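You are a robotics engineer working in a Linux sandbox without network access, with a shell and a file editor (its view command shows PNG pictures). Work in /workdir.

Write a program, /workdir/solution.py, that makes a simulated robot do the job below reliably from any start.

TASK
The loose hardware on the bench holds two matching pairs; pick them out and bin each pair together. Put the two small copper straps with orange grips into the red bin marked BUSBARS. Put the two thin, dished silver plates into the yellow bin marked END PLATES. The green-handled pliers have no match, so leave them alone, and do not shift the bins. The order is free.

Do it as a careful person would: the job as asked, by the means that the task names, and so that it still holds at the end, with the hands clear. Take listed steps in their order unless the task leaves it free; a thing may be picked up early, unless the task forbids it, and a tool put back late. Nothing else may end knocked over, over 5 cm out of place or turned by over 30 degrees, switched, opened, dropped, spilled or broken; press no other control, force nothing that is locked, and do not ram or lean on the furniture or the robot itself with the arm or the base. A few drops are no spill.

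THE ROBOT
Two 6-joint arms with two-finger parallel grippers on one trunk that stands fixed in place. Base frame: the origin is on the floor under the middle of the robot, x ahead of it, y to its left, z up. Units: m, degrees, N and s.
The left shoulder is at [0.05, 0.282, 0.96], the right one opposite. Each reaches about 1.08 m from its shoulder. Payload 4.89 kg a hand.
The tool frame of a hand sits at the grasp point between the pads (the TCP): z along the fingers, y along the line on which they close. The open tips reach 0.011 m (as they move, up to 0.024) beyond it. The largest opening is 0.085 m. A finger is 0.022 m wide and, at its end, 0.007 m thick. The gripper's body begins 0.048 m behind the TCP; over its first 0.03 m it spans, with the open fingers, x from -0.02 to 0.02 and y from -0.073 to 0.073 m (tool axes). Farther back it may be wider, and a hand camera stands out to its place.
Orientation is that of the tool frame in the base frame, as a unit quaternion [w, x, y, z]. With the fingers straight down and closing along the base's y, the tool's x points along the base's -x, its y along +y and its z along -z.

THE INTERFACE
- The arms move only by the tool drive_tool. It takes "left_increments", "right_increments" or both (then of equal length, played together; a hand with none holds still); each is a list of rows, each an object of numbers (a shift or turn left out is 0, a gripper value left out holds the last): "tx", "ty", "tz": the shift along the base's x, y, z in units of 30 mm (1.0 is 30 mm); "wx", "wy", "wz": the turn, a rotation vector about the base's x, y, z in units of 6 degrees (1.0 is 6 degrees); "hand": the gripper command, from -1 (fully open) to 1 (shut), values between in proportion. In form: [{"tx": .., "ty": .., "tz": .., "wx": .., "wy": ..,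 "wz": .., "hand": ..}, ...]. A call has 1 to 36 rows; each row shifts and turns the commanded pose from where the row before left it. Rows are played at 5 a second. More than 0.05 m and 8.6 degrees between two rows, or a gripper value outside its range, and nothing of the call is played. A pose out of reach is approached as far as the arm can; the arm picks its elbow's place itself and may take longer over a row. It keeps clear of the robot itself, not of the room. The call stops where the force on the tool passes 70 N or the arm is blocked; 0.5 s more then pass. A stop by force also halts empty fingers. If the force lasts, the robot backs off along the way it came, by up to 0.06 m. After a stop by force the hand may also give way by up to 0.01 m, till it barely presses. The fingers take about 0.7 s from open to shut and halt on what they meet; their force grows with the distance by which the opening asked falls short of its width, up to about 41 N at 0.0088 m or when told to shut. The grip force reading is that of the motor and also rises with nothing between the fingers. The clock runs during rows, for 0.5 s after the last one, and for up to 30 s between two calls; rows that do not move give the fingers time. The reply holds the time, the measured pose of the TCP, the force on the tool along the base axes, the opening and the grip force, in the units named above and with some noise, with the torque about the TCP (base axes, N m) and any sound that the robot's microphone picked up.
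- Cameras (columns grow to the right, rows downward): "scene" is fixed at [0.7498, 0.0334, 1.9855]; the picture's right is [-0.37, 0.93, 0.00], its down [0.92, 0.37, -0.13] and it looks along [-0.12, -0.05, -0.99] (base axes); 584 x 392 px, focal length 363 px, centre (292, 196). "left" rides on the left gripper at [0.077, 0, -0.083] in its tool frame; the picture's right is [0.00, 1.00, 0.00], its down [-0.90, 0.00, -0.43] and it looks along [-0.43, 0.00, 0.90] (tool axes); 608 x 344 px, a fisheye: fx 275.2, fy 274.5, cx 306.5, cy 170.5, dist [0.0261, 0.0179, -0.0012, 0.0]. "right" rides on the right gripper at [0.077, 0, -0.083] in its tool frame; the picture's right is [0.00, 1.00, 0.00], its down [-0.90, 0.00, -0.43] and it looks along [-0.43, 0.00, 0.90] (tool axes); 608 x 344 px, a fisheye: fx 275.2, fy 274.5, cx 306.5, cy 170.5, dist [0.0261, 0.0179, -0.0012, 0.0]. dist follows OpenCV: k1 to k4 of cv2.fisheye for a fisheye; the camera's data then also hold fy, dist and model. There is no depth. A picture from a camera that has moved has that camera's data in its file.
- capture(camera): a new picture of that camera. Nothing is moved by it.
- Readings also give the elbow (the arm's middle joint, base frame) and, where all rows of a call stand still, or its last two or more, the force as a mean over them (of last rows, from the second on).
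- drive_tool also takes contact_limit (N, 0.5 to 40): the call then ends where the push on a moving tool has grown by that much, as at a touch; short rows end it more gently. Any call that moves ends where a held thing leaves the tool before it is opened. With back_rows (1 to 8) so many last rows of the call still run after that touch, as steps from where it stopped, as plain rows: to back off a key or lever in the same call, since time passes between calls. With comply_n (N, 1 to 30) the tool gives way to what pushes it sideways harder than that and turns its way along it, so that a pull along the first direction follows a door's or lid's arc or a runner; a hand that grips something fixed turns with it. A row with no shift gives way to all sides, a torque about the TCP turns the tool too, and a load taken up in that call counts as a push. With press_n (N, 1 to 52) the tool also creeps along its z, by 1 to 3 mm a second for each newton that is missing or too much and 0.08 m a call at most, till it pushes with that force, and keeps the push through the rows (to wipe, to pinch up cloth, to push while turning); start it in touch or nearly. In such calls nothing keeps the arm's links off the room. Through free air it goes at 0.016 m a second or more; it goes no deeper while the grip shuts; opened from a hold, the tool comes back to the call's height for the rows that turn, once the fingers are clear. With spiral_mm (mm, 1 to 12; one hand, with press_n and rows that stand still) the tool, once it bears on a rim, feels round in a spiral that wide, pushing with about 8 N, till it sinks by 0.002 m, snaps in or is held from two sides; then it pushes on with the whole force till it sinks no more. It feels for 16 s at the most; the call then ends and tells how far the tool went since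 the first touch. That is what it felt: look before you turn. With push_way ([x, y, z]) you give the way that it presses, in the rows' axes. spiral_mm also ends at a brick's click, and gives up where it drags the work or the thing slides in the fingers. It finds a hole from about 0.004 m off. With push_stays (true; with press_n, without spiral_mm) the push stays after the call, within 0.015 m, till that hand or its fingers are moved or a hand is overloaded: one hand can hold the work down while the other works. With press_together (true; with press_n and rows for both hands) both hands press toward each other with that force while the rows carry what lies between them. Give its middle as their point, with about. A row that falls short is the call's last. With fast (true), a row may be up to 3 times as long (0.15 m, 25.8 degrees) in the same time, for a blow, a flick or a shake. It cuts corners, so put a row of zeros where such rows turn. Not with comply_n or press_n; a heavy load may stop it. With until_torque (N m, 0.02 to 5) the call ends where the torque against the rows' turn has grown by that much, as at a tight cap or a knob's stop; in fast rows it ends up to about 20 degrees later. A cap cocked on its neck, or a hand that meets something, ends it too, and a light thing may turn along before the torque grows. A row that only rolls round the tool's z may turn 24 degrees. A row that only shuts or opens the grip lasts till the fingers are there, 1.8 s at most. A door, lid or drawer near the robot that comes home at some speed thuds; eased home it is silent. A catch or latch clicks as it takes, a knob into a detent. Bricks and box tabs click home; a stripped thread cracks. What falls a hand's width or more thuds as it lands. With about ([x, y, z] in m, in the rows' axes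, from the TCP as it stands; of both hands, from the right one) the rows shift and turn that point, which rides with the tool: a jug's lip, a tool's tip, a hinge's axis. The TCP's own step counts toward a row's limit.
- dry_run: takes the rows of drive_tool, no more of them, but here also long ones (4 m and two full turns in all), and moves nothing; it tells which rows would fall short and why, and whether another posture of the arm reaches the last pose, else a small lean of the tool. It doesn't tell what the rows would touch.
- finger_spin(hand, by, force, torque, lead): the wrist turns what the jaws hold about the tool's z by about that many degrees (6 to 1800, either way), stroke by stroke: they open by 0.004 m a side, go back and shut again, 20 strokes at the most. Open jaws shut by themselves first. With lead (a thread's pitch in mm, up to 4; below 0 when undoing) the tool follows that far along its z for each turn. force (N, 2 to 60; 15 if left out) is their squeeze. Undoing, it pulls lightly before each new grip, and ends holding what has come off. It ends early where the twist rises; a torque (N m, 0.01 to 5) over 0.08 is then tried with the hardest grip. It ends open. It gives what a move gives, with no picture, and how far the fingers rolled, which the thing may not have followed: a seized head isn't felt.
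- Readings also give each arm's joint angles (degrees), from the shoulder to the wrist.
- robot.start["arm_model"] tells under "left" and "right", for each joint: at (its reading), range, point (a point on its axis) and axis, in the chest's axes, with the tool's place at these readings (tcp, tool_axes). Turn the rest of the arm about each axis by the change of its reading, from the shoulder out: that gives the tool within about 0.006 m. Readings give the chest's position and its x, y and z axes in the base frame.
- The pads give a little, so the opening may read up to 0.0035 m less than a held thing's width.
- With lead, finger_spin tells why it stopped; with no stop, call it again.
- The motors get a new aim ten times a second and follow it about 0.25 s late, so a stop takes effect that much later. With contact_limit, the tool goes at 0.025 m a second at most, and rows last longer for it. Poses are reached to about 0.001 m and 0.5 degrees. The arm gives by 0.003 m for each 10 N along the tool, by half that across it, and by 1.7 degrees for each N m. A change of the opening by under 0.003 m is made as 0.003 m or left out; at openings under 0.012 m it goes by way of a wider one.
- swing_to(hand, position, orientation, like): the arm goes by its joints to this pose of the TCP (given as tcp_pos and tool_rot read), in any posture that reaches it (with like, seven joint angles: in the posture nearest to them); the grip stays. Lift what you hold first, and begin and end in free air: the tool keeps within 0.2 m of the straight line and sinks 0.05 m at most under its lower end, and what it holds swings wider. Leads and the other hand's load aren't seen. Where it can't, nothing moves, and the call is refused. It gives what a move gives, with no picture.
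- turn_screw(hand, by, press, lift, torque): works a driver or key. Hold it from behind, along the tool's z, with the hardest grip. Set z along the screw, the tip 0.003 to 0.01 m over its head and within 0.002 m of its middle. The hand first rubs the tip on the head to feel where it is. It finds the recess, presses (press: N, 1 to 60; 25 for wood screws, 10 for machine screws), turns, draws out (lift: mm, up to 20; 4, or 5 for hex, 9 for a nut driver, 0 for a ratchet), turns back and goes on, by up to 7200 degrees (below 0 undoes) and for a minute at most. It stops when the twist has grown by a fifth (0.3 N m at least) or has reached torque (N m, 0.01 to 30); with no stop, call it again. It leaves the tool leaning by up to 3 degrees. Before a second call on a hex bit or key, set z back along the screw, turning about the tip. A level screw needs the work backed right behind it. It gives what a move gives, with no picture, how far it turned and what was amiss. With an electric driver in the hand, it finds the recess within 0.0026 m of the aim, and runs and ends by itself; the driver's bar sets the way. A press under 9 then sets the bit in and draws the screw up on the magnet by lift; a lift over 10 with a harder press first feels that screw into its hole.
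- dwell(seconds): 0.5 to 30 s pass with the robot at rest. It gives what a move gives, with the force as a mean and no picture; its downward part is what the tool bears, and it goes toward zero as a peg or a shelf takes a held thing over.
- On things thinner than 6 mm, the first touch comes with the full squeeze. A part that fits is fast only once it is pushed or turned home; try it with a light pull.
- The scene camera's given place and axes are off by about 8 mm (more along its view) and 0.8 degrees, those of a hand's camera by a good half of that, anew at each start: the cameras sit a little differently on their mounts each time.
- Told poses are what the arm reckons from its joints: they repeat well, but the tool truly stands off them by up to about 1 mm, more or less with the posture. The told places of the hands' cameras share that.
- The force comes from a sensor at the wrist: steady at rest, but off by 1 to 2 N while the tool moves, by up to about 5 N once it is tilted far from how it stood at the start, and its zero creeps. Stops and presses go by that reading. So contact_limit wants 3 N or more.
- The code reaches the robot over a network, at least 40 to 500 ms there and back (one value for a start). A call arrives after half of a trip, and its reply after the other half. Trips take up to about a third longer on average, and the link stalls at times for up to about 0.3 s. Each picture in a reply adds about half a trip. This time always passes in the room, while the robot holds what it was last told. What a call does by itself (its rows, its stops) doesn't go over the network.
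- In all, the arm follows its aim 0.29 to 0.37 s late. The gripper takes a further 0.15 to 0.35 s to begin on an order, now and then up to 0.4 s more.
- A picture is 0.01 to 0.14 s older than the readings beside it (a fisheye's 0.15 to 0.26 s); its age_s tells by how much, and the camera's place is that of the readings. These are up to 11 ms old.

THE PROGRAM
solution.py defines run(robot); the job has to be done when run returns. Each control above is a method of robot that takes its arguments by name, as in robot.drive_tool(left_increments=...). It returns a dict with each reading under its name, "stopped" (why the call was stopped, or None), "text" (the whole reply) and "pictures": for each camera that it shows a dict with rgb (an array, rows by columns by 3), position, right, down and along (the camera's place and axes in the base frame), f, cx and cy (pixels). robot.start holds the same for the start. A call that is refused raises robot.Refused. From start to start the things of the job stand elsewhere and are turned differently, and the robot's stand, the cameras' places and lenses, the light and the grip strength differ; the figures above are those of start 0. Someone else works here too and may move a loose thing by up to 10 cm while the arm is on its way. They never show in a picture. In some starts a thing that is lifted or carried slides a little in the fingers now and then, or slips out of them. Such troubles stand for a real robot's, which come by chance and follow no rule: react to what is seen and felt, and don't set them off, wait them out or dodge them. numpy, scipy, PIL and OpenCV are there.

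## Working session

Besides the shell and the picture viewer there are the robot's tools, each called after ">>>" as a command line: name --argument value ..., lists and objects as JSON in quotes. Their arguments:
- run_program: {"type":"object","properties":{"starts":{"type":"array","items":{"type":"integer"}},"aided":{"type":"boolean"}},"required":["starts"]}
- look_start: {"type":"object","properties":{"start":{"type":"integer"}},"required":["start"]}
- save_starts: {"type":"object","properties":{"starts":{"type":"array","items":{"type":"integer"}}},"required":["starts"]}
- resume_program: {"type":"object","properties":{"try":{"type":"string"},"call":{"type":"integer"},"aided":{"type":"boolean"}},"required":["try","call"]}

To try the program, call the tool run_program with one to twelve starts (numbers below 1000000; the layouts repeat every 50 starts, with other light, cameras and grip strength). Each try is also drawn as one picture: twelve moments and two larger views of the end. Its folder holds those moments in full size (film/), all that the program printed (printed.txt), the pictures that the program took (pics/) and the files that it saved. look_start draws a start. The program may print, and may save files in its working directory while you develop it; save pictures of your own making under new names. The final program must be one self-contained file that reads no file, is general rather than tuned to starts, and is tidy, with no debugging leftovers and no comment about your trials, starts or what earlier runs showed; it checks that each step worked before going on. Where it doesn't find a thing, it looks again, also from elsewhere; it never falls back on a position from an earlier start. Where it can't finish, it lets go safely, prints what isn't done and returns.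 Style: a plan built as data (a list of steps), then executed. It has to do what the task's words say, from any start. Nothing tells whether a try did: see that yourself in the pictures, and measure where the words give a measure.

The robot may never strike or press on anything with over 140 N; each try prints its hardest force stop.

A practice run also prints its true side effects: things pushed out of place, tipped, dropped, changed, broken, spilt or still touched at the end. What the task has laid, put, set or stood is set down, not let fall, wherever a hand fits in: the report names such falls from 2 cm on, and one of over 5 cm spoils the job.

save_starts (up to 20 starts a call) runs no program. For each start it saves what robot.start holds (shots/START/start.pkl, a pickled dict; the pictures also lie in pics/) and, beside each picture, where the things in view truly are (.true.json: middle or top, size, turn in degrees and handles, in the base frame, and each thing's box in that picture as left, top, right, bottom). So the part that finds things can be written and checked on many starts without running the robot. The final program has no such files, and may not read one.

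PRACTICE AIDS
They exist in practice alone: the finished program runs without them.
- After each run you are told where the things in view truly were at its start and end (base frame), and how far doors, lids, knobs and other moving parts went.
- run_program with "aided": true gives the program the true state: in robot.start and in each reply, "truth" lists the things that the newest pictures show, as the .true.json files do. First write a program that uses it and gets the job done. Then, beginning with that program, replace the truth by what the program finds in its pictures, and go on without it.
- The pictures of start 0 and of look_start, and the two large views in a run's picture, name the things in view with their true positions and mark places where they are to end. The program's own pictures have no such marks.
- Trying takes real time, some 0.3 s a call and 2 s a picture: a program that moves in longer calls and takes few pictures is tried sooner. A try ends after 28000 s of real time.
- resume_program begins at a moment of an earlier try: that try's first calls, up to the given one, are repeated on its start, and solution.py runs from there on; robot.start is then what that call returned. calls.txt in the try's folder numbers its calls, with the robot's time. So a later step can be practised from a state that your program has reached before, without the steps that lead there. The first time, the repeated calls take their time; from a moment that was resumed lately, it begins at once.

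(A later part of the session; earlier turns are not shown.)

```bash
cd /workdir && cat dev/build.sh && wc -l dev/src/*.py dev/debug.py && cat dev/src/a_geometry.py dev/src/b_vision.py
```

```text
#!/bin/bash
# build.sh final | debug | truth
cd /workdir
cat dev/src/[a-z]_*.py > solution.py
case $1 in
 debug) echo "USE_TRUTH = False" >> solution.py; cat dev/debug.py >> solution.py;;
 truth) echo "USE_TRUTH = True" >> solution.py; cat dev/debug.py >> solution.py;;
esac
python -c "import ast;ast.parse(open('/workdir/solution.py').read())" && wc -l solution.py
  240 dev/src/a_geometry.py
  336 dev/src/b_vision.py
  163 dev/src/c_world.py
  499 dev/src/d_plan.py
  175 dev/src/e_arm.py
  377 dev/src/f_job.py
  110 dev/debug.py
 1900 total
"""Sorts two copper straps into the red bin and two end plates into the yellow bin.

Straps are pinched from above. A plate is wider than the jaws, so it is slid until one end
overhangs the bench, pinched by its faces, stood in the bin and lowered onto its floor.
Units are metres, degrees and newtons, in the robot's base frame.
"""
import itertools
from collections import Counter, namedtuple
from dataclasses import astuple, dataclass, replace

import cv2
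import numpy as np
from scipy.ndimage import binary_fill_holes
from scipy.spatial import ConvexHull
from scipy.spatial.transform import Rotation

# ---------------------------------------------------------------- the bench and its things

BENCH = 0.860                  # height of the bench top
LANE = 0.26                    # depth of the clear strip along the front edge
SIZE = {'strap': (0.090, 0.025, 0.014), 'plate': (0.148, 0.088, 0.006),
        'pliers': (0.180, 0.056, 0.016), 'red': (0.235, 0.150, 0.125), 'yellow': (0.235, 0.150, 0.125)}
GRIP_LENGTH, TAB_HEIGHT = 0.044, 0.003          # the strap's orange grip and its copper ends
BIN_FLOOR, BIN_LIP, BIN_RIM = 0.004, 0.063, 0.125
BIN_FRONT, BIN_BACK, BIN_LEDGE, BIN_SIDE = 0.105, 0.111, 0.097, 0.068   # inner faces, from its middle
BIN_FOR = {'strap': 'red', 'plate': 'yellow'}
PAIR = 2


@dataclass(eq=False)
class Thing:
    """Something on the bench. yaw is its long axis; a bin's points at its low front."""
    kind: str
    xy: np.ndarray
    yaw: float
    doubt: float = 0.0         # expected error of xy
    base: float = BENCH        # height of what it lies on

    def point(self, local):
        """Points given along, across and above its footprint, in the base frame."""
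        return np.asarray(local, float) @ turn('z', self.yaw).T + [*self.xy, self.base]

    def local(self, points):
        return (np.asarray(points, float) - [*self.xy, self.base]) @ turn('z', self.yaw)


class Setback(Exception):
    """A step did not work; the bench has to be looked at and the plan made anew."""


class Slip(Setback):
    """A thing has left the fingers, and its place is unknown."""

    def __init__(self, thing):
        super().__init__(f'the {thing.kind} slipped out of the fingers')
        self.thing = thing


# ---------------------------------------------------------------- geometry

UP = np.array([0.0, 0.0, 1.0])
DOWN = np.diag([-1.0, 1.0, -1.0])      # fingers down, camera on the robot's side
Pose = namedtuple('Pose', 'p R')       # either field may hold a whole batch


def dot(a, b):
    return np.sum(a * b, axis=-1)


def norm(v):
    return np.linalg.norm(v, axis=-1)


def wrap(angle, period=360):
    return (angle + period / 2) % period - period / 2


def turn(axis, degrees):
    """Rotation matrices about 'x', 'y' or 'z'."""
    angle = np.radians(degrees)
    i = 'xyz'.index(axis)
    j, k = (i + 1) % 3, (i + 2) % 3
    R = np.zeros(np.shape(angle) + (3, 3))
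    R[..., i, i] = 1
    R[..., j, j] = R[..., k, k] = np.cos(angle)
    R[..., k, j] = np.sin(angle)
    R[..., j, k] = -np.sin(angle)
    return R


def apply(R, v):
    return (R @ np.asarray(v, float)[..., None])[..., 0]


def transposed(R):
    return np.swapaxes(R, -1, -2)


def carried(pose, points):
    """Points of a moving frame at each of its poses: (..., points, 3)."""
    return points @ transposed(pose.R) + pose.p[..., None, :]


def compose(a, b):
    return Pose(a.p + apply(a.R, b.p), a.R @ b.R)


def inverted(a):
    return Pose(-apply(transposed(a.R), a.p), transposed(a.R))


def shifted(pose, by):
    return Pose(pose.p + by, pose.R)


def one(poses, index):
    return Pose(poses.p[index], poses.R[index])


def vectors(*parts):
    return np.stack(np.broadcast_arrays(*parts), axis=-1).astype(float)


def grid(*axes):
    """All combinations of the given values, one in each row."""
    return np.stack(np.meshgrid(*axes, indexing='ij'), axis=-1).reshape(-1, len(axes)).astype(float)


def chain(corners, spacing):
    """Points along a broken line."""
    corners = np.asarray(corners, float)
    legs = [np.linspace(a, b, int(np.ceil(norm(b - a) / spacing)), endpoint=False)
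            for a, b in zip(corners, corners[1:])]
    return np.vstack(legs + [corners[-1:]])


def outline(length, width, z, spacing):
    corners = [(1, 1), (-1, 1), (-1, -1), (1, -1), (1, 1)]
    return chain([(a * length / 2, b * width / 2, z) for a, b in corners], spacing)[:-1]


def climb(score, start, steps, rounds):
    """Best point near start, by a search whose steps halve whenever no neighbour is better."""
    best, steps = np.asarray(start, float), np.asarray(steps, float)
    around = grid(*[(0, -1, 1)] * len(best))
    while rounds:
        tried = best + around * steps
        values = score(tried)
        winner = np.argmax(values)
        best = tried[winner]
        if winner == 0:
            steps, rounds = steps / 2, rounds - 1
    return best, values[winner]


# ---------------------------------------------------------------- the arms and hands

SIGN = {'right': 1, 'left': -1}
UPPER_ARM, FOREARM, SIDE_OFFSET, WRIST, HAND = 0.425, 0.392, 0.134, 0.100, 0.242
JOINT_LOW = np.array([-60, -60, 16, -60, 25, -171])     # the part of the ranges that is used
JOINT_HIGH = np.array([120, 105, 155, 270, 150, 171])
OPEN = 0.0853
CAMERA = np.array([0.077, 0.0, -0.083])


def shoulder(side):
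    return np.array([0.06, -0.42 * SIGN[side], 0.96])


def arm_plane(angle):
    return vectors(np.cos(angle), np.sin(angle), 0), vectors(-np.sin(angle), np.cos(angle), 0)


def joints_for(side, pose):
    """Joint angles of the elbow-up posture; NaN where the pose is too far away."""
    s, x, z = SIGN[side], pose.R[..., 0], pose.R[..., 2]
    w = pose.p - HAND * z - shoulder(side)
    with np.errstate(invalid='ignore', divide='ignore'):
        swing = np.arctan2(w[..., 1], w[..., 0]) - np.arcsin(s * SIDE_OFFSET / norm(w[..., :2]))
        u, n = arm_plane(swing)
        k = np.cross(z, n)
        k /= norm(k)[..., None]
        out, up = dot(w - WRIST * k, u), (w - WRIST * k)[..., 2]
        elbow = np.arccos((out ** 2 + up ** 2 - UPPER_ARM ** 2 - FOREARM ** 2) / (2 * UPPER_ARM * FOREARM))
        bend = np.arccos(s * dot(z, n))
    lift = np.arctan2(out, up) - np.arctan2(FOREARM * np.sin(elbow), UPPER_ARM + FOREARM * np.cos(elbow))
    nod = lift + elbow + np.arctan2(k[..., 2], dot(k, u))
    roll = s * np.arctan2(dot(np.cross(x, k), z), -dot(k, x))
    return np.degrees(vectors(s * swing, lift, elbow, nod, bend, roll))


def pose_for(side, joints):
    """The tool's pose at these joint angles, and points along the forearm and wrist."""
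    s = SIGN[side]
    swing, lift, elbow, nod, bend, roll = np.moveaxis(np.radians(joints), -1, 0)[..., None]
    u, n = arm_plane(s * swing[..., 0])
    upper, fore, k = (np.sin(a) * u + np.cos(a) * UP
                      for a in (lift, lift + elbow, np.pi / 2 + lift + elbow - nod))
    middle = shoulder(side) + UPPER_ARM * upper
    end = middle + FOREARM * fore
    v = end + s * SIDE_OFFSET * n
    w = v + WRIST * k
    z = s * np.cos(bend) * n + np.sin(bend) * np.cross(n, k)
    x = -np.cos(roll) * k - np.sin(s * roll) * np.cross(z, k)
    links = np.stack([middle, (middle + end) / 2, end, v, w, w + 0.06 * z], axis=-2)
    return Pose(w + HAND * z, np.stack([x, np.cross(z, x), z], axis=-1)), links


def slack(side, pose):
    """Degrees left to the nearest joint limit; negative where the pose is out of reach."""
    joints = joints_for(side, pose)
    return np.nan_to_num(np.minimum(joints - JOINT_LOW, JOINT_HIGH - joints).min(-1), nan=-99)


def tip_reach(opening):
    """How far the fingertips stand out beyond the TCP."""
    return np.sqrt(0.0572 ** 2 - (opening / 2 - 0.0068) ** 2) - 0.0331


def finger_points(opening):
    """Points along the edges of the finger on the tool's +y side."""
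    y, z = opening / 2, tip_reach(opening)
    profile = np.array([(0.011, y, z - 0.037), (0.011, y, z), (0.011, y + 0.008, z),
                        (0.011, y + 0.014, z - 0.02), (0.016, y + 0.032, z - 0.045),
                        (0.02, 0.064 + 0.06 * opening, -0.063 - 0.33 * opening), (0.02, 0.041, -0.1)])
    edge = chain(profile, 0.014)
    return np.vstack([edge, edge * [-1, 1, 1]])


def hand_points(opening):
    """Points on the hull of the hand: fingers, camera, connector box and wrist."""
    finger = finger_points(opening)
    camera = chain([(0.04, 0.014, -0.11), (0.062, 0.014, -0.096), (0.088, 0.014, -0.084),
                    (0.098, 0.014, -0.104)], 0.014)
    box = [(-0.03, 0.018, -0.084), (-0.055, 0.018, -0.084), (-0.055, 0.018, -0.119)]
    half = np.vstack([finger, camera, box])
    ring = apply(turn('z', np.arange(0, 360, 45)), [0.041, 0, 0])
    return np.vstack([half, half * [1, -1, 1], ring - 0.103 * UP, ring - 0.14 * UP])


# ---------------------------------------------------------------- seeing

HUES = {'red': (-14, 10), 'strap': (11, 33), 'yellow': (35, 60), 'pliers': (95, 160)}
FINEST = 0.001                 # close pictures are coarsened to this much bench a pixel


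def project(picture, rays):
    """Pixels of rays that are given in the camera's own axes (right, down, along)."""
    radius = np.maximum(norm(rays[..., :2]), 1e-9)
    angle = np.arctan2(radius, rays[..., 2])
    if picture.get('model') == 'fisheye':
        reach = angle * np.polyval([*picture['dist'][::-1], 1], angle ** 2)
    else:
        reach = np.tan(np.minimum(angle, 1.4))
    focal = [picture['f'], picture.get('fy', picture['f'])]
    return rays[..., :2] * (reach / radius)[..., None] * focal + [picture['cx'], picture['cy']]


def camera_pose(picture, mount=np.zeros(4)):
    """The camera's pose; mount corrects the told one by a shift along its axes and a roll."""
    R = np.column_stack([picture['right'], picture['down'], picture['along']])
    return Pose(np.array(picture['position']) + R @ mount[:3], R @ turn('z', mount[3]))


def gradient(image, sigma):
    smooth = cv2.GaussianBlur(image, (0, 0), sigma)
    return np.dstack([cv2.Sobel(smooth, cv2.CV_32F, 1, 0), cv2.Sobel(smooth, cv2.CV_32F, 0, 1)]) / 8


def ramp(value, low, high):
    return np.clip((value - low) / (high - low), 0, 1)


def lookup(image, pixels):
    """Values of the nearest pixels; beyond the image, those of its border."""
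    columns = np.clip(np.rint(pixels[..., 0]), 0, image.shape[1] - 1).astype(np.intp)
    rows = np.clip(np.rint(pixels[..., 1]), 0, image.shape[0] - 1).astype(np.intp)
    return image[rows, columns]


def fit_mount(picture, tool):
    """Mount error of a hand's camera from the outline of the open pads, and how well that fits."""
    y, z = OPEN / 2, 0.010
    edge = chain([(0.011, y + 0.0075, z - 0.006), (0.011, y + 0.0075, z), (0.011, y, z),
                  (-0.011, y, z), (-0.011, y, z - 0.025)], 0.0015)
    to_camera = compose(inverted(camera_pose(picture)), tool)
    pads = np.stack([carried(to_camera, edge * [1, s, 1]) for s in (1, -1)])
    along = np.diff(project(picture, pads), axis=1)
    outward = along[..., ::-1] / norm(along)[..., None] * [[[1, -1]], [[-1, 1]]]
    outward, points = outward.reshape(-1, 2), (pads[:, 1:] + pads[:, :-1]).reshape(-1, 3) / 2
    zoom = 4
    bright = cv2.resize(picture['rgb'].max(2).astype(np.float32), None, fx=zoom, fy=zoom)
    slope = gradient(bright / np.percentile(bright, 80), zoom) * zoom

    def score(mounts):
        rays = (points - mounts[:, None, :3]) @ turn('z', mounts[:, 3])
        rise = dot(lookup(slope, (project(picture, rays) + 0.5) * zoom - 0.5), -outward)
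        return np.tanh(rise / 0.12).mean(-1)

    across = np.arange(-0.011, 0.0111, 0.001)
    tried = grid(across, across, np.arange(-0.015, 0.0151, 0.0025), [0])
    return climb(score, tried[np.argmax(score(tried))], [0.0005, 0.0005, 0.001, 0.4], 4)


class View:
    """A picture, white-balanced and resampled as if its camera looked straight down."""

    def __init__(self, picture, mount=None, hidden=()):
        """hidden lists convex bodies, each as points, that stand before the camera."""
        camera = camera_pose(picture) if mount is None else camera_pose(picture, mount)
        self.eye, self.calibrated, self.upright = camera.p, mount is not None, -camera.R[2, 2] > 0.5
        self.focal = min(picture['f'], max(self.eye[2] - BENCH, 0.05) / FINEST)
        half = int(self.focal * (1.5 if picture.get('model') == 'fisheye' else 1.0))
        self.nadir = half - self.focal * camera.R[:2, 2] / max(-camera.R[2, 2], 0.8)
        steps = (np.arange(2 * half)[:, None] - self.nadir) / self.focal
        rays = vectors(steps[None, :, 0], steps[:, None, 1], -1) @ camera.R
        source = project(picture, rays).astype(np.float32)
        usable = np.zeros(picture['rgb'].shape[:2], np.uint8)
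        usable[2:-2, 2:-2] = 1
        for body in hidden:
            pixels = project(picture, (body - camera.p) @ camera.R)
            hull = cv2.convexHull(np.rint(pixels).astype(np.int32))
            cv2.fillConvexPoly(usable, hull, 0)
            cv2.polylines(usable, [hull], True, 0, 9)
        self.valid = (cv2.remap(usable, source, None, cv2.INTER_NEAREST) > 0) & (rays[..., 2] > 0.45 * norm(rays))
        self.valid[[0, -1]] = self.valid[:, [0, -1]] = False
        rgb = cv2.remap(picture['rgb'].astype(np.float32), source, None, cv2.INTER_LINEAR)
        self.rgb = rgb / self.white(picture['rgb'][usable > 0].astype(np.float32))
        hue, self.saturation, value = cv2.split(cv2.cvtColor(cv2.GaussianBlur(self.rgb, (0, 0), 0.7),
                                                             cv2.COLOR_RGB2HSV))
        self.chroma, hue = self.saturation * value, wrap(hue)
        self.hue_of = {kind: (hue > low) & (hue < high) & self.valid for kind, (low, high) in HUES.items()}
        self.inner = cv2.erode(self.valid.astype(np.uint8), np.ones((5, 5))) > 0
        self.slope = gradient(self.rgb.mean(2), 1.0) * self.inner[..., None]

    @staticmethod
    def white(colours):
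        """Colour of the bench: the brighter of the picture's greys."""
        value = colours.max(1)
        grey = colours.min(1) > 0.62 * value
        return np.median(colours[grey & (value >= np.percentile(value[grey], 60))], axis=0)

    def pixel_size(self, z=BENCH):
        return (self.eye[2] - z) / self.focal

    def pixels(self, points):
        return (points[..., :2] - self.eye[:2]) / self.pixel_size(points[..., 2:]) + self.nadir

    def places(self, pixels, z):
        return (np.asarray(pixels) - self.nadir) * self.pixel_size(z) + self.eye[:2]

    def sample(self, layer, poses, points):
        """A layer's values at a thing's points, for each (x, y, yaw) it might have."""
        frames = Pose(vectors(poses[:, 0], poses[:, 1], 0), turn('z', poses[:, 2]))
        return lookup(layer, self.pixels(carried(frames, points)))

    def share(self, thing):
        """How much of a thing's outline is in sight."""
        length, width, height = SIZE[thing.kind]
        return lookup(self.valid, self.pixels(thing.point(outline(length, width, height, 0.01)))).mean()

    def doubt(self, xy):
        height, aside = self.eye[2] - BENCH, norm(xy - self.eye[:2])
        return 0.001 + 0.006 * (height + aside ** 2 / height) + (0 if self.calibrated else 0.01)

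    def thing(self, kind, pose, base=BENCH):
        thing = Thing(kind, np.array(pose[:2]), wrap(pose[2]), base=base)
        thing.doubt = self.doubt(thing.xy) / np.clip(self.share(thing) / 0.85, 0.1, 1) ** 2
        return thing

    def seeds(self, layer, z, blur, least):
        """Places at height z where the blurred layer peaks, the strongest first."""
        sigma = blur / self.pixel_size(z)
        shrink = max(1, int(sigma / 2))
        smooth = cv2.GaussianBlur(cv2.blur(layer, (shrink, shrink))[::shrink, ::shrink], (0, 0), sigma / shrink)
        rows, columns = np.nonzero((smooth >= cv2.dilate(smooth, np.ones((5, 5)))) & (smooth > least))
        order = np.argsort(-smooth[rows, columns])
        return self.places(vectors(columns, rows)[order] * shrink, z)


def best_fit(score, seed, reach, step, period=180, turn_step=10):
    """The (x, y, yaw) near a seed at which a model scores best, and that score."""
    shifts = np.arange(-reach, reach + step / 2, step)
    tried = grid(seed[0] + shifts, seed[1] + shifts, np.arange(0, period, turn_step))
    starts = tried[np.argsort(-score(tried))[:3]]
    return max((climb(score, start, [step / 2, step / 2, turn_step / 2], 4) for start in starts),
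               key=lambda fit: fit[1])


def distinct(fits, apart):
    """Poses of the best fits that lie apart from each other."""
    kept = []
    for pose, _ in sorted(fits, key=lambda fit: -fit[1]):
        if all(norm(pose[:2] - other[:2]) > apart for other in kept):
            kept.append(pose)
    return kept


def find_straps(view, wanted, base=BENCH):
    """Straps at the places that wanted(xy) accepts: a vivid grip between two duller ends."""
    length, width, height = SIZE['strap']
    orange = (view.hue_of['strap'] * ramp(view.chroma, 0.1, 0.8)).astype(np.float32)
    orange = cv2.GaussianBlur(orange, (0, 0), max(0.7, 0.0012 / view.pixel_size()))
    grip = grid(np.linspace(-0.02, 0.02, 9), np.linspace(-0.011, 0.011, 5), [base + 0.7 * height])
    ends = grid([-0.043, -0.037, -0.031, 0.031, 0.037, 0.043], [-0.01, 0, 0.01], [base + TAB_HEIGHT])
    ring = outline(length + 0.012, width + 0.012, base + height / 2, 0.006)

    def score(poses):
        parts = [view.sample(orange, poses, points).mean(-1) for points in (grip, ends, ring)]
        return parts[0] + 0.3 * parts[1] - 1.3 * parts[2]

    fits = [best_fit(score, seed, 0.016, 0.004)
            for seed in view.seeds(orange, base + height / 2, 0.008, 0.25) if wanted(seed)]
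    return [view.thing('strap', pose, base) for pose in distinct([f for f in fits if f[1] > 0.45], 0.02)]


def find_plates(view, wanted, edge, known=()):
    """Plates on the bench: a colourless rectangle, streaked inside and with smooth bench around."""
    length, width, height = SIZE['plate']
    z = BENCH + 0.7 * height
    coloured = (view.saturation > 0.38) | view.hue_of['pliers'] & (view.saturation > 0.15)
    coloured = cv2.dilate(coloured.astype(np.uint8), np.ones((7, 7))) > 0
    slope = np.where(coloured[..., None], 0, view.slope)
    rough = cv2.GaussianBlur(ramp(norm(slope), 0.012, 0.035), (0, 0), max(0.7, 0.001 / view.pixel_size()))
    on_top = view.inner & (np.arange(len(rough)) > view.pixels(np.array([edge + 0.008, 0, BENCH]))[0])
    inner = grid(np.linspace(-0.066, 0.066, 10), np.linspace(-0.036, 0.036, 7), [z])
    ring = np.vstack([outline(length + 2 * gap, width + 2 * gap, z, 0.012)
                      for gap in (0.002 + 2.5 * view.pixel_size(), 0.008 + 2.5 * view.pixel_size())])
    along, across = np.linspace(-0.46, 0.46, 12) * length, np.linspace(-0.44, 0.44, 12) * width
    sides = np.vstack([grid([-length / 2, length / 2], across, [z]),
                       grid([-width / 2, width / 2], along, [z])[:, [1, 0, 2]]])
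    facing = np.repeat([0, 90], len(sides) // 2)

    def average(values, poses, points, where):
        seen = view.sample(where, poses, points)
        return np.sum(values * seen, -1) / np.maximum(seen.sum(-1), 2 / 3 * len(points))

    def streaks(poses):
        return (average(view.sample(rough, poses, inner), poses, inner, on_top)
                - average(view.sample(rough, poses, ring), poses, ring, on_top))

    def score(poses):
        normal = np.radians(poses[:, 2:] + facing)
        rise = np.abs(dot(view.sample(slope, poses, sides), vectors(np.cos(normal), np.sin(normal))))
        return streaks(poses) + average(np.tanh(rise / 0.05), poses, sides, view.inner)

    def refined(start, bonus):
        near = start + grid(*[np.linspace(-0.008, 0.008, 9)] * 2, np.linspace(-6, 6, 7))
        pose, value = climb(score, near[np.argmax(score(near))], [0.001, 0.001, 1], 3)
        return pose, value + bonus - 0.5 * (1 - view.share(Thing('plate', pose[:2], pose[2])))

    fits = [refined(best_fit(streaks, seed, 0.03, 0.006)[0], 0)
            for seed in view.seeds(rough * on_top, z, 0.025, 0.22) if wanted(seed)]
    fits += [refined([*plate.xy, plate.yaw], 0.1) for plate in known if view.share(plate) > 0.4]
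    view.fits = fits
    return [view.thing('plate', pose) for pose in distinct([f for f in fits if f[1] > 0.9], 0.075)]


def shows_metal(view, plate):
    """Whether bare metal covers the coloured floor of a bin where a plate was laid."""
    pixels = view.pixels(plate.point(grid(np.linspace(-0.05, 0.05, 8), np.linspace(-0.03, 0.03, 6), [0.003])))
    return lookup(view.valid & (view.saturation < 0.35) & (view.rgb.max(2) > 0.25), pixels).mean() > 0.5


def find_pliers(view, wanted):
    """The pliers, from their two green handles, which close in toward the jaws."""
    green = (view.hue_of['pliers'] * ramp(view.saturation, 0.12, 0.28)).astype(np.float32)
    green = cv2.GaussianBlur(green, (0, 0), 0.002 / view.pixel_size())
    z = BENCH + 0.008
    handle = chain([(-0.082, 0.018, z), (-0.04, 0.02, z), (0.01, 0.011, z)], 0.006)
    handles = np.vstack([handle, handle * [1, -1, 1]])
    gaps = np.vstack([chain([(-0.085, 0, z), (-0.03, 0, z)], 0.006), outline(0.2, 0.074, z, 0.015)])

    def score(poses):
        return view.sample(green, poses, handles).mean(-1) - view.sample(green, poses, gaps).mean(-1)

    fits = [best_fit(score, seed, 0.048, 0.006, 360) for seed in view.seeds(green, z, 0.025, 0.12) if wanted(seed)]
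    return [view.thing('pliers', pose) for pose in distinct([f for f in fits if f[1] > 0.45], 0.1)]


def bin_faces():
    """The bin's floor and walls as quadrilaterals, with its front toward +x."""
    top, bottom = np.array([0.1175, 0.075, BIN_RIM]), np.array([0.112, 0.070, 0])
    lip = bottom + (top - bottom) * BIN_LIP / BIN_RIM

    def corners(level, *signs):
        return [level * [x, y, 1] for x, y in signs]

    walls = [corners(bottom, a, b) + corners(upper, b, a) for upper, a, b in [
        (top, (1, 1), (-1, 1)), (top, (1, -1), (-1, -1)), (top, (-1, 1), (-1, -1)), (lip, (1, 1), (1, -1))]]
    return np.array(walls + [corners(bottom, (1, 1), (-1, 1), (-1, -1), (1, -1))])


def find_bins(view, colour, wanted, known=None):
    """The bin of this colour, if enough of it is in sight, by fitting its silhouette."""
    vivid = view.saturation > 0.33
    mine = cv2.morphologyEx((view.hue_of[colour] & vivid).astype(np.uint8), cv2.MORPH_OPEN, np.ones((3, 3)))
    other = view.hue_of['red' if colour == 'yellow' else 'yellow'] & vivid
    _, labels, stats, _ = cv2.connectedComponentsWithStats(cv2.dilate(mine, np.ones((5, 5))))
    area = stats[1:, cv2.CC_STAT_AREA] * view.pixel_size(BENCH + BIN_LIP) ** 2
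    blobs = [(area[i], view.places(np.argwhere(labels == i + 1).mean(0)[::-1], BENCH + BIN_LIP))
             for i in np.flatnonzero(area > 0.012)]
    blobs = [blob for blob in blobs if wanted(blob[1])]
    if not blobs:
        return []
    seed = max(blobs, key=lambda blob: blob[0])[1]
    closed = cv2.morphologyEx(mine, cv2.MORPH_CLOSE, np.ones((int(0.015 / view.pixel_size()) | 1,) * 2))
    evidence = np.where(mine, 1, np.where(view.valid & ~other & ~binary_fill_holes(closed), -1, 0)).astype(np.float32)
    faces = bin_faces().reshape(-1, 3) + BENCH * UP

    def scorer(shrink):
        small = cv2.blur(evidence, (shrink, shrink))[::shrink, ::shrink].copy()

        def score(poses):
            frames = Pose(vectors(poses[:, 0], poses[:, 1], 0), turn('z', poses[:, 2]))
            values = []
            for corners in view.pixels(carried(frames, faces)) / shrink:
                low = np.clip(corners.min(0), 0, len(small) - 1).astype(int)
                high = np.clip(corners.max(0) + 2, low + 1, len(small)).astype(int)
                part = small[low[1]:high[1], low[0]:high[0]]
                mask = np.zeros(part.shape, np.uint8)
                for face in np.rint((corners - low) * 16).astype(np.int32).reshape(-1, 4, 2):
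                    cv2.fillConvexPoly(mask, face, 1, shift=4)
                values.append(cv2.mean(part, mask)[0] * cv2.countNonZero(mask))
            return np.array(values)
        return score

    rough = scorer(max(1, round(0.005 / view.pixel_size())))
    if known and known.doubt < 0.006:
        starts = [climb(rough, [*known.xy, known.yaw], [0.012, 0.012, 6], 2)[0]]
    else:
        starts = best_fit(rough, seed, 0.03, 0.03, 360, 15)[0] + np.array([[0, 0, 0], [0, 0, 180]])
    pose, _ = max((climb(scorer(1), start, [0.003, 0.003, 1.5], 3) for start in starts), key=lambda fit: fit[1])
    bin_ = view.thing(colour, pose)
    return [bin_] if view.share(bin_) > 0.55 else []


def find_edge(view, near=None):
    """The bench's front edge as (x, y, dx/dy, doubt): a long step up to the bright top."""
    ys = view.eye[1] + np.linspace(-0.9, 0.9, 120) * (view.eye[2] - BENCH)
    step = np.tanh((view.slope[..., 0] - np.abs(view.slope[..., 1])) / 0.03)
    light = view.rgb.mean(2)

    def points(lines, behind=0.0):
        return view.pixels(vectors(lines[:, :1] + behind + lines[:, 1:] * (ys - view.eye[1]), ys, BENCH))

    def score(lines):
        return lookup(step, points(lines)).mean(-1)

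    xs = np.arange(0.35, 0.8, view.pixel_size()) if near is None else near + np.arange(-0.025, 0.025, 0.001)
    tried = grid(xs, np.linspace(-0.06, 0.06, 13))
    gap = 4 * view.pixel_size()
    flat = np.median(np.abs(lookup(light, points(tried, gap)) - lookup(light, points(tried, gap + 0.025))), -1)
    tried = tried[flat < 0.06]
    if not len(tried):
        return None
    (x, slant), value = climb(score, tried[np.argmax(score(tried))], [0.001, 0.004], 3)
    return (x, view.eye[1], slant, view.doubt(np.array([x, view.eye[1]]))) if value > 0.15 else None


def find_joint(view, edge, near=None):
    """The joint between two bench tops as (y, doubt): a hairline that runs back from the front edge."""
    light = cv2.GaussianBlur(view.rgb.mean(2), (9, 1), 2.0)
    sides = np.roll(light, 3, 0), np.roll(light, -3, 0)
    plain = ((np.abs(sides[0] - 1) < 0.2) & (np.abs(sides[0] - sides[1]) < 0.03) & (view.saturation < 0.15)
             & (cv2.erode(view.valid.astype(np.uint8), np.ones((9, 9))) > 0))
    dip = np.where(plain, np.clip((sides[0] + sides[1]) / 2 - light, -0.04, 0.04), 0)
    xs = edge + np.linspace(0.01, LANE, 60)
    middle, span = (view.eye[1], 0.6 * (view.eye[2] - BENCH)) if near is None else (near, 0.035)
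    lines = grid(middle + np.arange(-span, span, view.pixel_size()), [-0.015, 0, 0.015])
    pixels = view.pixels(vectors(xs, lines[:, :1] + lines[:, 1:] * (xs - xs.mean()), BENCH))
    scores = lookup(dip, pixels).sum(1) / np.maximum(lookup(plain, pixels).sum(1), 30)
    y = lines[np.argmax(scores), 0]
    return (y, view.doubt(np.array([xs.mean(), y]))) if scores.max() > (0.02 if near is None else 0.015) else None
```

```bash
cd /workdir && cat dev/src/c_world.py dev/debug.py dev/rv.py
```

```text
# ---------------------------------------------------------------- what is known of the bench

Solid = namedtuple('Solid', 'centre half yaw')
ROBOT_BEAM = Solid((0.0, 0.0, 0.6), (0.16, 0.56, 0.2), 0)
LINK_RADIUS = 0.055


def block(thing, along, across, height):
    """A box in a thing's own frame, given by its two ends in each direction."""
    ends = np.array([along, across, height], float)
    return Solid(thing.point(ends.mean(1)), np.abs(ends[:, 1] - ends[:, 0]) / 2, thing.yaw)


def walls(bin_):
    """A bin's walls, and around them room for whatever may stand close by, nearly as high."""
    front, back, side = SIZE[bin_.kind][0] / 2, -SIZE[bin_.kind][0] / 2, SIZE[bin_.kind][1] / 2
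    tall, apron = (-0.1, BIN_RIM), (-0.1, BIN_RIM - 0.012)
    solids = [block(bin_, (back, -BIN_LEDGE), (-side, side), tall),
              block(bin_, (BIN_FRONT, 0.2), (-side, side), (-0.1, BIN_LIP))]
    for s in (1, -1):
        solids += [block(bin_, (back, front), (s * BIN_SIDE, s * side), tall),
                   block(bin_, (BIN_FRONT, front), (s * (BIN_SIDE - 0.008), s * side), tall),
                   block(bin_, (-0.2, 0.2), (s * side, s * 0.2), apron)]
    return solids


def clearance(points, solids):
    """Smallest gap between the points (last but one axis) and the solids; negative inside."""
    x, y, z = np.ascontiguousarray(np.moveaxis(points, -1, 0), np.float32)
    gap = np.ones(x.shape[:-1])
    for centre, half, yaw in solids:
        centre, half, (c, s) = np.float32(centre), np.float32(half), np.float32(turn('z', yaw)[:2, 0])
        dx, dy = x - centre[0], y - centre[1]
        flat = np.maximum(np.abs(c * dx + s * dy) - half[0], np.abs(c * dy - s * dx) - half[1])
        gap = np.minimum(gap, np.maximum(flat, np.abs(z - centre[2]) - half[2]).min(-1))
    return gap


def consensus(sightings):
    """The sightings that are nearly as sure as the surest, without their doubts."""
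    sightings = np.array(sightings)
    return sightings[sightings[:, -1] < 3 * sightings[:, -1].min(), :-1]


class World:
    """The bench edge and the things, each as its most telling picture showed it."""

    def __init__(self):
        self.edge = (0.4, 0.0)     # x at y = 0 and dx/dy; a cautious guess until it is seen
        self.joint = None          # y of the joint between two bench tops
        self.edges, self.joints = [], []       # all sightings of these two, each ending with its doubt
        self.things = []
        self.refuted = []          # far sightings that a close look did not bear out
        self.dead_ends = []        # sides and poses that an arm found no way to
        self.has_fallen = False    # whether a strap may lie upside down or on its side

    def depth(self, points):
        """How far behind the bench's front edge the points are."""
        points = np.asarray(points)
        return points[..., 0] - self.edge[0] - self.edge[1] * points[..., 1]

    def spots(self, depth, y):
        return vectors(self.edge[0] + self.edge[1] * y + depth, y)

    def of_kind(self, *kinds):
        return [thing for thing in self.things if thing.kind in kinds]

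    def bin(self, colour):
        return next(iter(self.of_kind(colour)), None)

    def bin_at(self, xy):
        for bin_ in self.of_kind('red', 'yellow'):
            if np.all(np.abs(bin_.local([*xy, 0])[:2]) < (BIN_BACK, BIN_SIDE)):
                return bin_
        return None

    def is_binned(self, thing):
        bin_ = self.bin_at(thing.xy)
        return bin_ is not None and bin_.kind == BIN_FOR.get(thing.kind)

    def unsorted(self, kind):
        return [thing for thing in self.of_kind(kind) if not self.is_binned(thing)]

    def count_binned(self, kind):
        return len(self.of_kind(kind)) - len(self.unsorted(kind))

    def missing(self):
        """Whether any thing that the task names has yet to be found."""
        return any(len(self.of_kind(kind)) < (PAIR if kind in BIN_FOR else 1) for kind in SIZE)

    def refute(self, thing):
        self.things.remove(thing)
        self.refuted.append(thing)

    def bench(self):
        return self.zone(0, 0)

    def zone(self, depth, height):
        """Everything behind that depth and below that height."""
        return Solid((self.edge[0] + depth + 1, 0, BENCH + height - 0.5), (1, 2, 0.5),
                     -np.degrees(np.arctan(self.edge[1])))

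    def solids(self, skip=None, inside=None, room=LANE):
        """All that stands on the bench. Within the bin `inside` only its walls and contents count."""
        solids = [self.zone(0.56, 0.25)] + (walls(inside) if inside else [self.zone(room, 0.15)])
        for thing in self.things:
            if thing is not skip and thing is not inside:
                length, width = np.array(SIZE[thing.kind][:2]) / 2 + min(thing.doubt, 0.01)
                solids.append(block(thing, (-length, length), (-width, width), (-0.1, SIZE[thing.kind][2])))
        return solids

    def learn_bench(self, view):
        edge = find_edge(view, self.spots(0, view.eye[1])[0] if self.edges else None)
        if edge:
            self.edges.append(edge)
            x, y, slant = consensus(self.edges).T
            self.edge = np.median(x - np.median(slant) * y), np.median(slant)
        joint = self.edges and find_joint(view, self.edge[0], self.joint)
        if joint:
            self.joints.append(joint)
            self.joint = np.median(consensus(self.joints))

    def learn(self, view):
        """Takes in a picture and returns the things that it showed."""
        if view.upright and view.eye[2] > BENCH + 0.2:
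            self.learn_bench(view)
        if not self.edges:
            return []

        def on_bench(xy):
            return -0.02 < self.depth(xy) < 0.55 and abs(xy[1]) < 0.85

        def in_lane(xy):
            return on_bench(xy) and self.depth(xy) < LANE + 0.1 and self.bin_at(xy) is None

        seen = []
        for colour in BIN_FOR.values():
            seen += self.merge(view, find_bins(view, colour, on_bench, self.bin(colour)), 1.0)
        straps = find_straps(view, lambda xy: in_lane(xy) or self.bin_at(xy) is not None)
        for strap in straps:
            strap.base = BENCH + (BIN_FLOOR if self.bin_at(strap.xy) else 0)
        plates = find_plates(view, in_lane, self.spots(0, view.eye[1])[0],
                             [plate for plate in self.of_kind('plate') if in_lane(plate.xy)])
        return (seen + self.merge(view, straps, 0.14) + self.merge(view, plates, 0.14)
                + self.merge(view, find_pliers(view, in_lane), 1.0))

    def merge(self, view, found, within):
        """Matches sightings to known things, nearest first; the rest are new."""
        found = [new for new in found if view.calibrated
                 or all(new.kind != old.kind or norm(new.xy - old.xy) > 0.05 for old in self.refuted)]
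        pairs = [(norm(new.xy - old.xy), new, old) for new in found for old in self.of_kind(new.kind)
                 if new.kind != 'plate' or self.bin_at(old.xy) is None]
        seen = []
        for distance, new, old in sorted(pairs, key=lambda pair: pair[0]):
            if distance < within and new in found and old not in seen:
                found.remove(new)
                seen.append(old)
                if new.doubt < max(0.004, old.doubt) or distance > 2.5 * (new.doubt + old.doubt):
                    old.xy, old.yaw, old.doubt, old.base = new.xy, new.yaw, new.doubt, new.base
        self.things += found
        return seen + found




# ======================= development wrapper =======================
import pickle, time, traceback
np.set_printoptions(suppress=True, precision=3, linewidth=200)
_G = dict(truth=[], n=0, t=0, all={})
def _conv(ts):
    L = []
    for t in ts:
        if 'yaw' not in t: continue
        k = {'copper busbar': 'strap', 'pliers': 'pliers', 'end plate': 'plate', 'parts bin': 'bin'}.get(t['name'], t['name'])
        L.append((k, np.array(t['centre']), t['yaw'] - (90 if k == 'bin' else 0), t.get('tilt', 0)))
    return L
class _Robot:
    def __init__(s, r): s.r = r; s.start = r.start; s.Refused = r.Refused
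    def __getattr__(s, name):
        def call(**kw):
            rep = getattr(s.r, name)(**kw); _G['n'] += 1
            if 't' in rep: _G['t'] = rep['t']
            if name == 'capture':
                _G['truth'] = rep.get('truth', []); _G['cam'] = kw['camera']; _G['pic'] = _G.get('pic', 0) + 1
            if rep.get('stopped'): print('      [%d] stop: %s' % (_G['n'], rep['stopped'].replace('the force on the tool changed by as much as was asked', 'TOUCH').split(';')[0][:110]))
            if name == 'dry_run' and 'fall short' in rep['text']: print('      [%d] dry: %s' % (_G['n'], rep['text'][:200]))
            return rep
        return call
_View_init = View.__init__
def _vi(self, picture, mount=None, hidden=()):
    _View_init(self, picture, mount, hidden)
    self.dbg = dict(picture={k: v for k, v in picture.items() if k != 'rgb'}, mount=mount, hidden=hidden, truth=_G['truth'], call=_G['n'], pic=_G['pic'], cam=_G['cam'])
View.__init__ = _vi
_learn = World.learn
_LOG = []
def _dl(self, view):
    job = _G['job']; arm = job.arms.get(view.dbg['cam'])
    view.dbg.update(edge=self.edge, joint=self.joint, edges=list(self.edges), joints=list(self.joints), things=[astuple(t) for t in self.things], stage=_G.get('stage'),
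                    tool=arm and tuple(arm.pose), opening=arm and arm.opening, load=arm and arm.load and (arm.load.thing.kind, tuple(arm.load.grip)))
    _LOG.append(view.dbg)
    T = _conv(_G['truth']); t0 = time.process_time()
    if USE_TRUTH and view.calibrated and T:
        if view.upright and view.eye[2] > BENCH + 0.2: self.learn_bench(view)
        seen = []; held = arm.load and carried(arm.pose, arm.load.grip.p[None])[0]
        for kind in SIZE:
            F = []
            for k, c, yaw, tilt in T:
                if k == 'bin' and kind in ('red', 'yellow'):
                    o = self.bin(kind)
                    if o is None or norm(o.xy - c[:2]) > 0.11: continue
                elif k != kind: continue
                if abs(c[2] - BENCH) > 0.04 and k != 'bin': continue
                inb = k != 'bin' and self.bin_at(c[:2])
                if k == 'plate' and inb: continue
                F.append(Thing(kind, c[:2].copy(), yaw, 0.003, BENCH + (BIN_FLOOR if inb else 0)))
            seen += self.merge(view, F, 0.14)
    else:
        seen = _learn(self, view)
    out = []
    for t in seen:
        c = [x for x in T if x[0] == (t.kind if t.kind not in ('red', 'yellow') else 'bin')]
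        c = min(c, key=lambda x: norm(x[1][:2] - t.xy), default=None)
        if c is not None and norm(c[1][:2] - t.xy) < 0.08:
            e = (t.xy - c[1][:2]) * 1000
            if USE_TRUTH and view.calibrated and t is not _G.get('thing'): continue
            out.append('%s(%.3f,%.3f,%.0f e%.0f,%.0f,%.0f d%.1f)' % (t.kind, *t.xy, t.yaw, *e, wrap(t.yaw - c[2], 180 if t.kind in BIN_FOR else 360), t.doubt * 1000))
        else: out.append('%s(%.3f,%.3f,%.0f %sd%.1f)' % (t.kind, *t.xy, t.yaw, 'NOTRUTH ' if T else '', t.doubt * 1000))
    print('    [%d] look %s h%.2f e%.3f/%.3f j%.3f %s cpu%.1f' % (_G['n'], view.dbg['cam'], view.eye[2] - BENCH, *self.edge[:2], self.joint or 0, ' '.join(out), time.process_time() - t0))
    if arm and arm.load and T:
        want = compose(arm.pose, arm.load.grip); c = [x for x in T if x[0] == arm.load.thing.kind]
        c = min(c, key=lambda x: norm(x[1] - want.p), default=None)
        if c is not None: print('        in hand: off (tool axes, mm)', ((c[1] - want.p) @ arm.pose.R * 1000).round(1), 'yaw', c[2], 'want %.0f' % heading(want.R[:, 0]), 'tilt', c[3], 'want %.0f' % np.degrees(np.arccos(abs(want.R[2, 2]))))
    return seen
World.learn = _dl
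def _trace(cls, name):
    f = getattr(cls, name)
    def g(self, *a, **k):
        th = a[0] if a and isinstance(a[0], Thing) else None
        print('[%d] t=%.0f %s %s' % (_G['n'], _G['t'], name, '%s %s %.0f' % (th.kind, th.xy, th.yaw) if th else ''))
        _G['stage'] = name; _G['thing'] = th
        return f(self, *a, **k)
    setattr(cls, name, g)
for _n in 'survey pick set_down slide pinch lay check inspect perch'.split(): _trace(Job, _n)
def _timed(name, show):
    f = globals()[name]
    def g(*a, **k):
        t0 = time.process_time(); r = f(*a, **k)
        print('    %s %s cpu%.1f' % (name, show(r) if r else r, time.process_time() - t0)); return r
    globals()[name] = g
_lean = lambda p: np.degrees(np.arccos(np.clip(-p.R[2, 2], -1, 1)))
_timed('plan_pick', lambda r: '%s cost %.2f w %.3f op %.3f lean %.0f relay %s' % (r.side, r.cost, r.width, r.opening, _lean(r.pose), r.relay))
_timed('plan_slide', lambda r: '%s cost %.2f len %.2f to %s turn %.0f' % (r.side, r.cost, norm(np.diff(r.path.p, axis=0)).sum(), r.path.p[-1, :2], heading((r.path.R[-1] @ r.path.R[0].T)[:, 0])))
_timed('plan_pinch', lambda r: '%s cost %.2f psi %.0f from %s grip %s' % (r.side, r.cost, heading(r.pose.R[:, 2]), r.way_in[1].p - r.pose.p, r.grip.p) + (' RELAY %s' % r.perch.pose.p if r.perch else ''))
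_touch = Arm.touch
def _dt(self, *a, **k):
    try: r = _touch(self, *a, **k)
    finally: print('    [%d] touch %.1f mm' % (_G['n'], (self.pose.p[2] - a[0].p[2]) * 1000))
    return r
Arm.touch = _dt
_take = Arm.take
def _dk(self, *a):
    try: _take(self, *a)
    finally: print('    [%d] take opening %.4f' % (_G['n'], self.opening))
Arm.take = _dk
_ji = Job.__init__
def _dj(self, robot): _ji(self, robot); _G['job'] = self
Job.__init__ = _dj
_run = run
def run(robot):
    try: _run(_Robot(robot))
    except Exception: traceback.print_exc(file=__import__('sys').stdout)
    print('end t=%.0f calls %d pics %d cpu %.0f' % (_G['t'], _G['n'], _G.get('pic', 0), time.process_time()))
    pickle.dump(_LOG, open('views.pkl', 'wb'))
"""replay saved views of runs: python dev/rv.py RUN [i,j,..] -> errors; with indices draws dev/z.png"""
import sys,pickle,json,time,types,glob
import numpy as np,cv2
np.set_printoptions(suppress=True,precision=3,linewidth=200)
S=types.ModuleType('S');sys.modules['S']=S
exec(compile(''.join(open(f).read() for f in sorted(glob.glob('dev/src/[a-d]_*.py'))),'sol','exec'),S.__dict__)
def load(run):
    d=glob.glob(f'runs/{run}*')[0];L=pickle.load(open(d+'/views.pkl','rb'))
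    fs=[f for f in sorted(glob.glob(d+'/pics/*.png'),key=lambda f:int(f.split('/')[-1].split('_')[0])) if not f.split('/')[-1].startswith('000')]
    for k,v in enumerate(L):
        v['file']=fs[v['pic']-1 if 'pic' in v else k]
    return L
def view(v):
    p=dict(v['picture']);p['rgb']=cv2.imread(v['file'])[...,::-1].copy()
    return S.View(p,v['mount'],v['hidden'])
def world(v):
    w=S.World();w.edge=v['edge'][:2];w.edges=list(v.get('edges',[(v['edge'][0],0,v['edge'][1],0.003)] if len(v['edge'])>2 and np.isfinite(v['edge'][2]) else []));w.joints=list(v.get('joints',[]));w.things=[S.Thing(*t[:5]) for t in v['things']];w.joint=v.get('joint');w.joint=w.joint[0] if isinstance(w.joint,tuple) else w.joint;return w
def conv(ts):
    L=[]
    for t in ts:
        if 'yaw' not in t: continue
        k={'copper busbar':'strap','pliers':'pliers','end plate':'plate','parts bin':'bin'}.get(t['name'],t['name'])
        L.append((k,np.array(t['centre']),t['yaw']-(90 if k=='bin' else 0),t.get('tilt',0)))
    return L
def draw(v,things,col=(255,0,0),im=None):
    if im is None: im=np.clip(v.rgb*200*(0.4+0.6*v.valid[...,None]),0,255).astype(np.uint8)
    for t in things:
        l,w,h=S.SIZE[t.kind]
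        polys=[S.outline(l,w,h,1)] if t.kind not in('red','yellow') else S.bin_faces()
        for P in polys: cv2.polylines(im,[np.rint(v.pixels(t.point(P))*16).astype(np.int32)],True,col,1,cv2.LINE_AA,4)
    return im
def errs(found,T):
    out=[]
    for t in found:
        c=[x for x in T if x[0]==(t.kind if t.kind not in('red','yellow') else 'bin')]
        c=min(c,key=lambda x:S.norm(x[1][:2]-t.xy),default=None)
        if c is not None and S.norm(c[1][:2]-t.xy)<0.08:
            e=(t.xy-c[1][:2])*1000
            out.append('%s(e%.0f,%.0f,%.0f d%.1f)'%(t.kind,*e,S.wrap(t.yaw-c[2],180 if t.kind in S.BIN_FOR else 360),t.doubt*1000))
        else: out.append('%s(%.3f,%.3f,%.0f FALSE d%.1f)'%(t.kind,*t.xy,t.yaw,t.doubt*1000))
    return ' '.join(out)
def detect(v):
    V=view(v);w=world(v);found=[];m=w.merge
    def spy(view,F,within): found.extend(S.replace(f) for f in F);return m(view,F,within)
    w.merge=spy;t0=time.time();w.learn(V);return V,w,found,time.time()-t0
def job(a):
    k,v=a;V,w,found,dt=detect(v)
    return '%2d [%d] %s %s h%.2f e%.3f/%.3f %s t%.1f'%(k,v['call'],v['stage'],v['cam'],V.eye[2]-S.BENCH,*w.edge[:2],errs(found,conv(v['truth'])),dt)
def sheet(ims,cols=3,size=520):
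    ims=[cv2.resize(i,(size,size),interpolation=cv2.INTER_AREA) for i in ims]
    while len(ims)%cols: ims.append(ims[0]*0)
    cv2.imwrite('dev/z.png',np.vstack([np.hstack(ims[i:i+cols]) for i in range(0,len(ims),cols)])[...,::-1])
if __name__=='__main__':
    L=load(sys.argv[1])
    if len(sys.argv)>2 and ':' not in sys.argv[2]:
        ims=[]
        for k in map(int,sys.argv[2].split(',')):
            V,w,found,dt=detect(L[k]);im=draw(V,found)
            im=draw(V,[S.Thing(t[0],t[1][:2],t[2]) for t in conv(L[k]['truth']) if t[0] in('plate','strap')],(0,160,0),im)
            cv2.putText(im,str(k),(10,40),0,1.2,(0,255,255),2);ims.append(im);print(job((k,L[k])),getattr(V,'fits',None))
        sheet(ims,min(3,len(ims)),520 if len(ims)>2 else 780)
    else:
        from multiprocessing import Pool
        sl=slice(*[int(x) if x else None for x in sys.argv[2].split(':')]) if len(sys.argv)>2 else slice(None)
        with Pool(2) as p:
            for r in p.imap(job,list(enumerate(L))[sl]): print(r)
```

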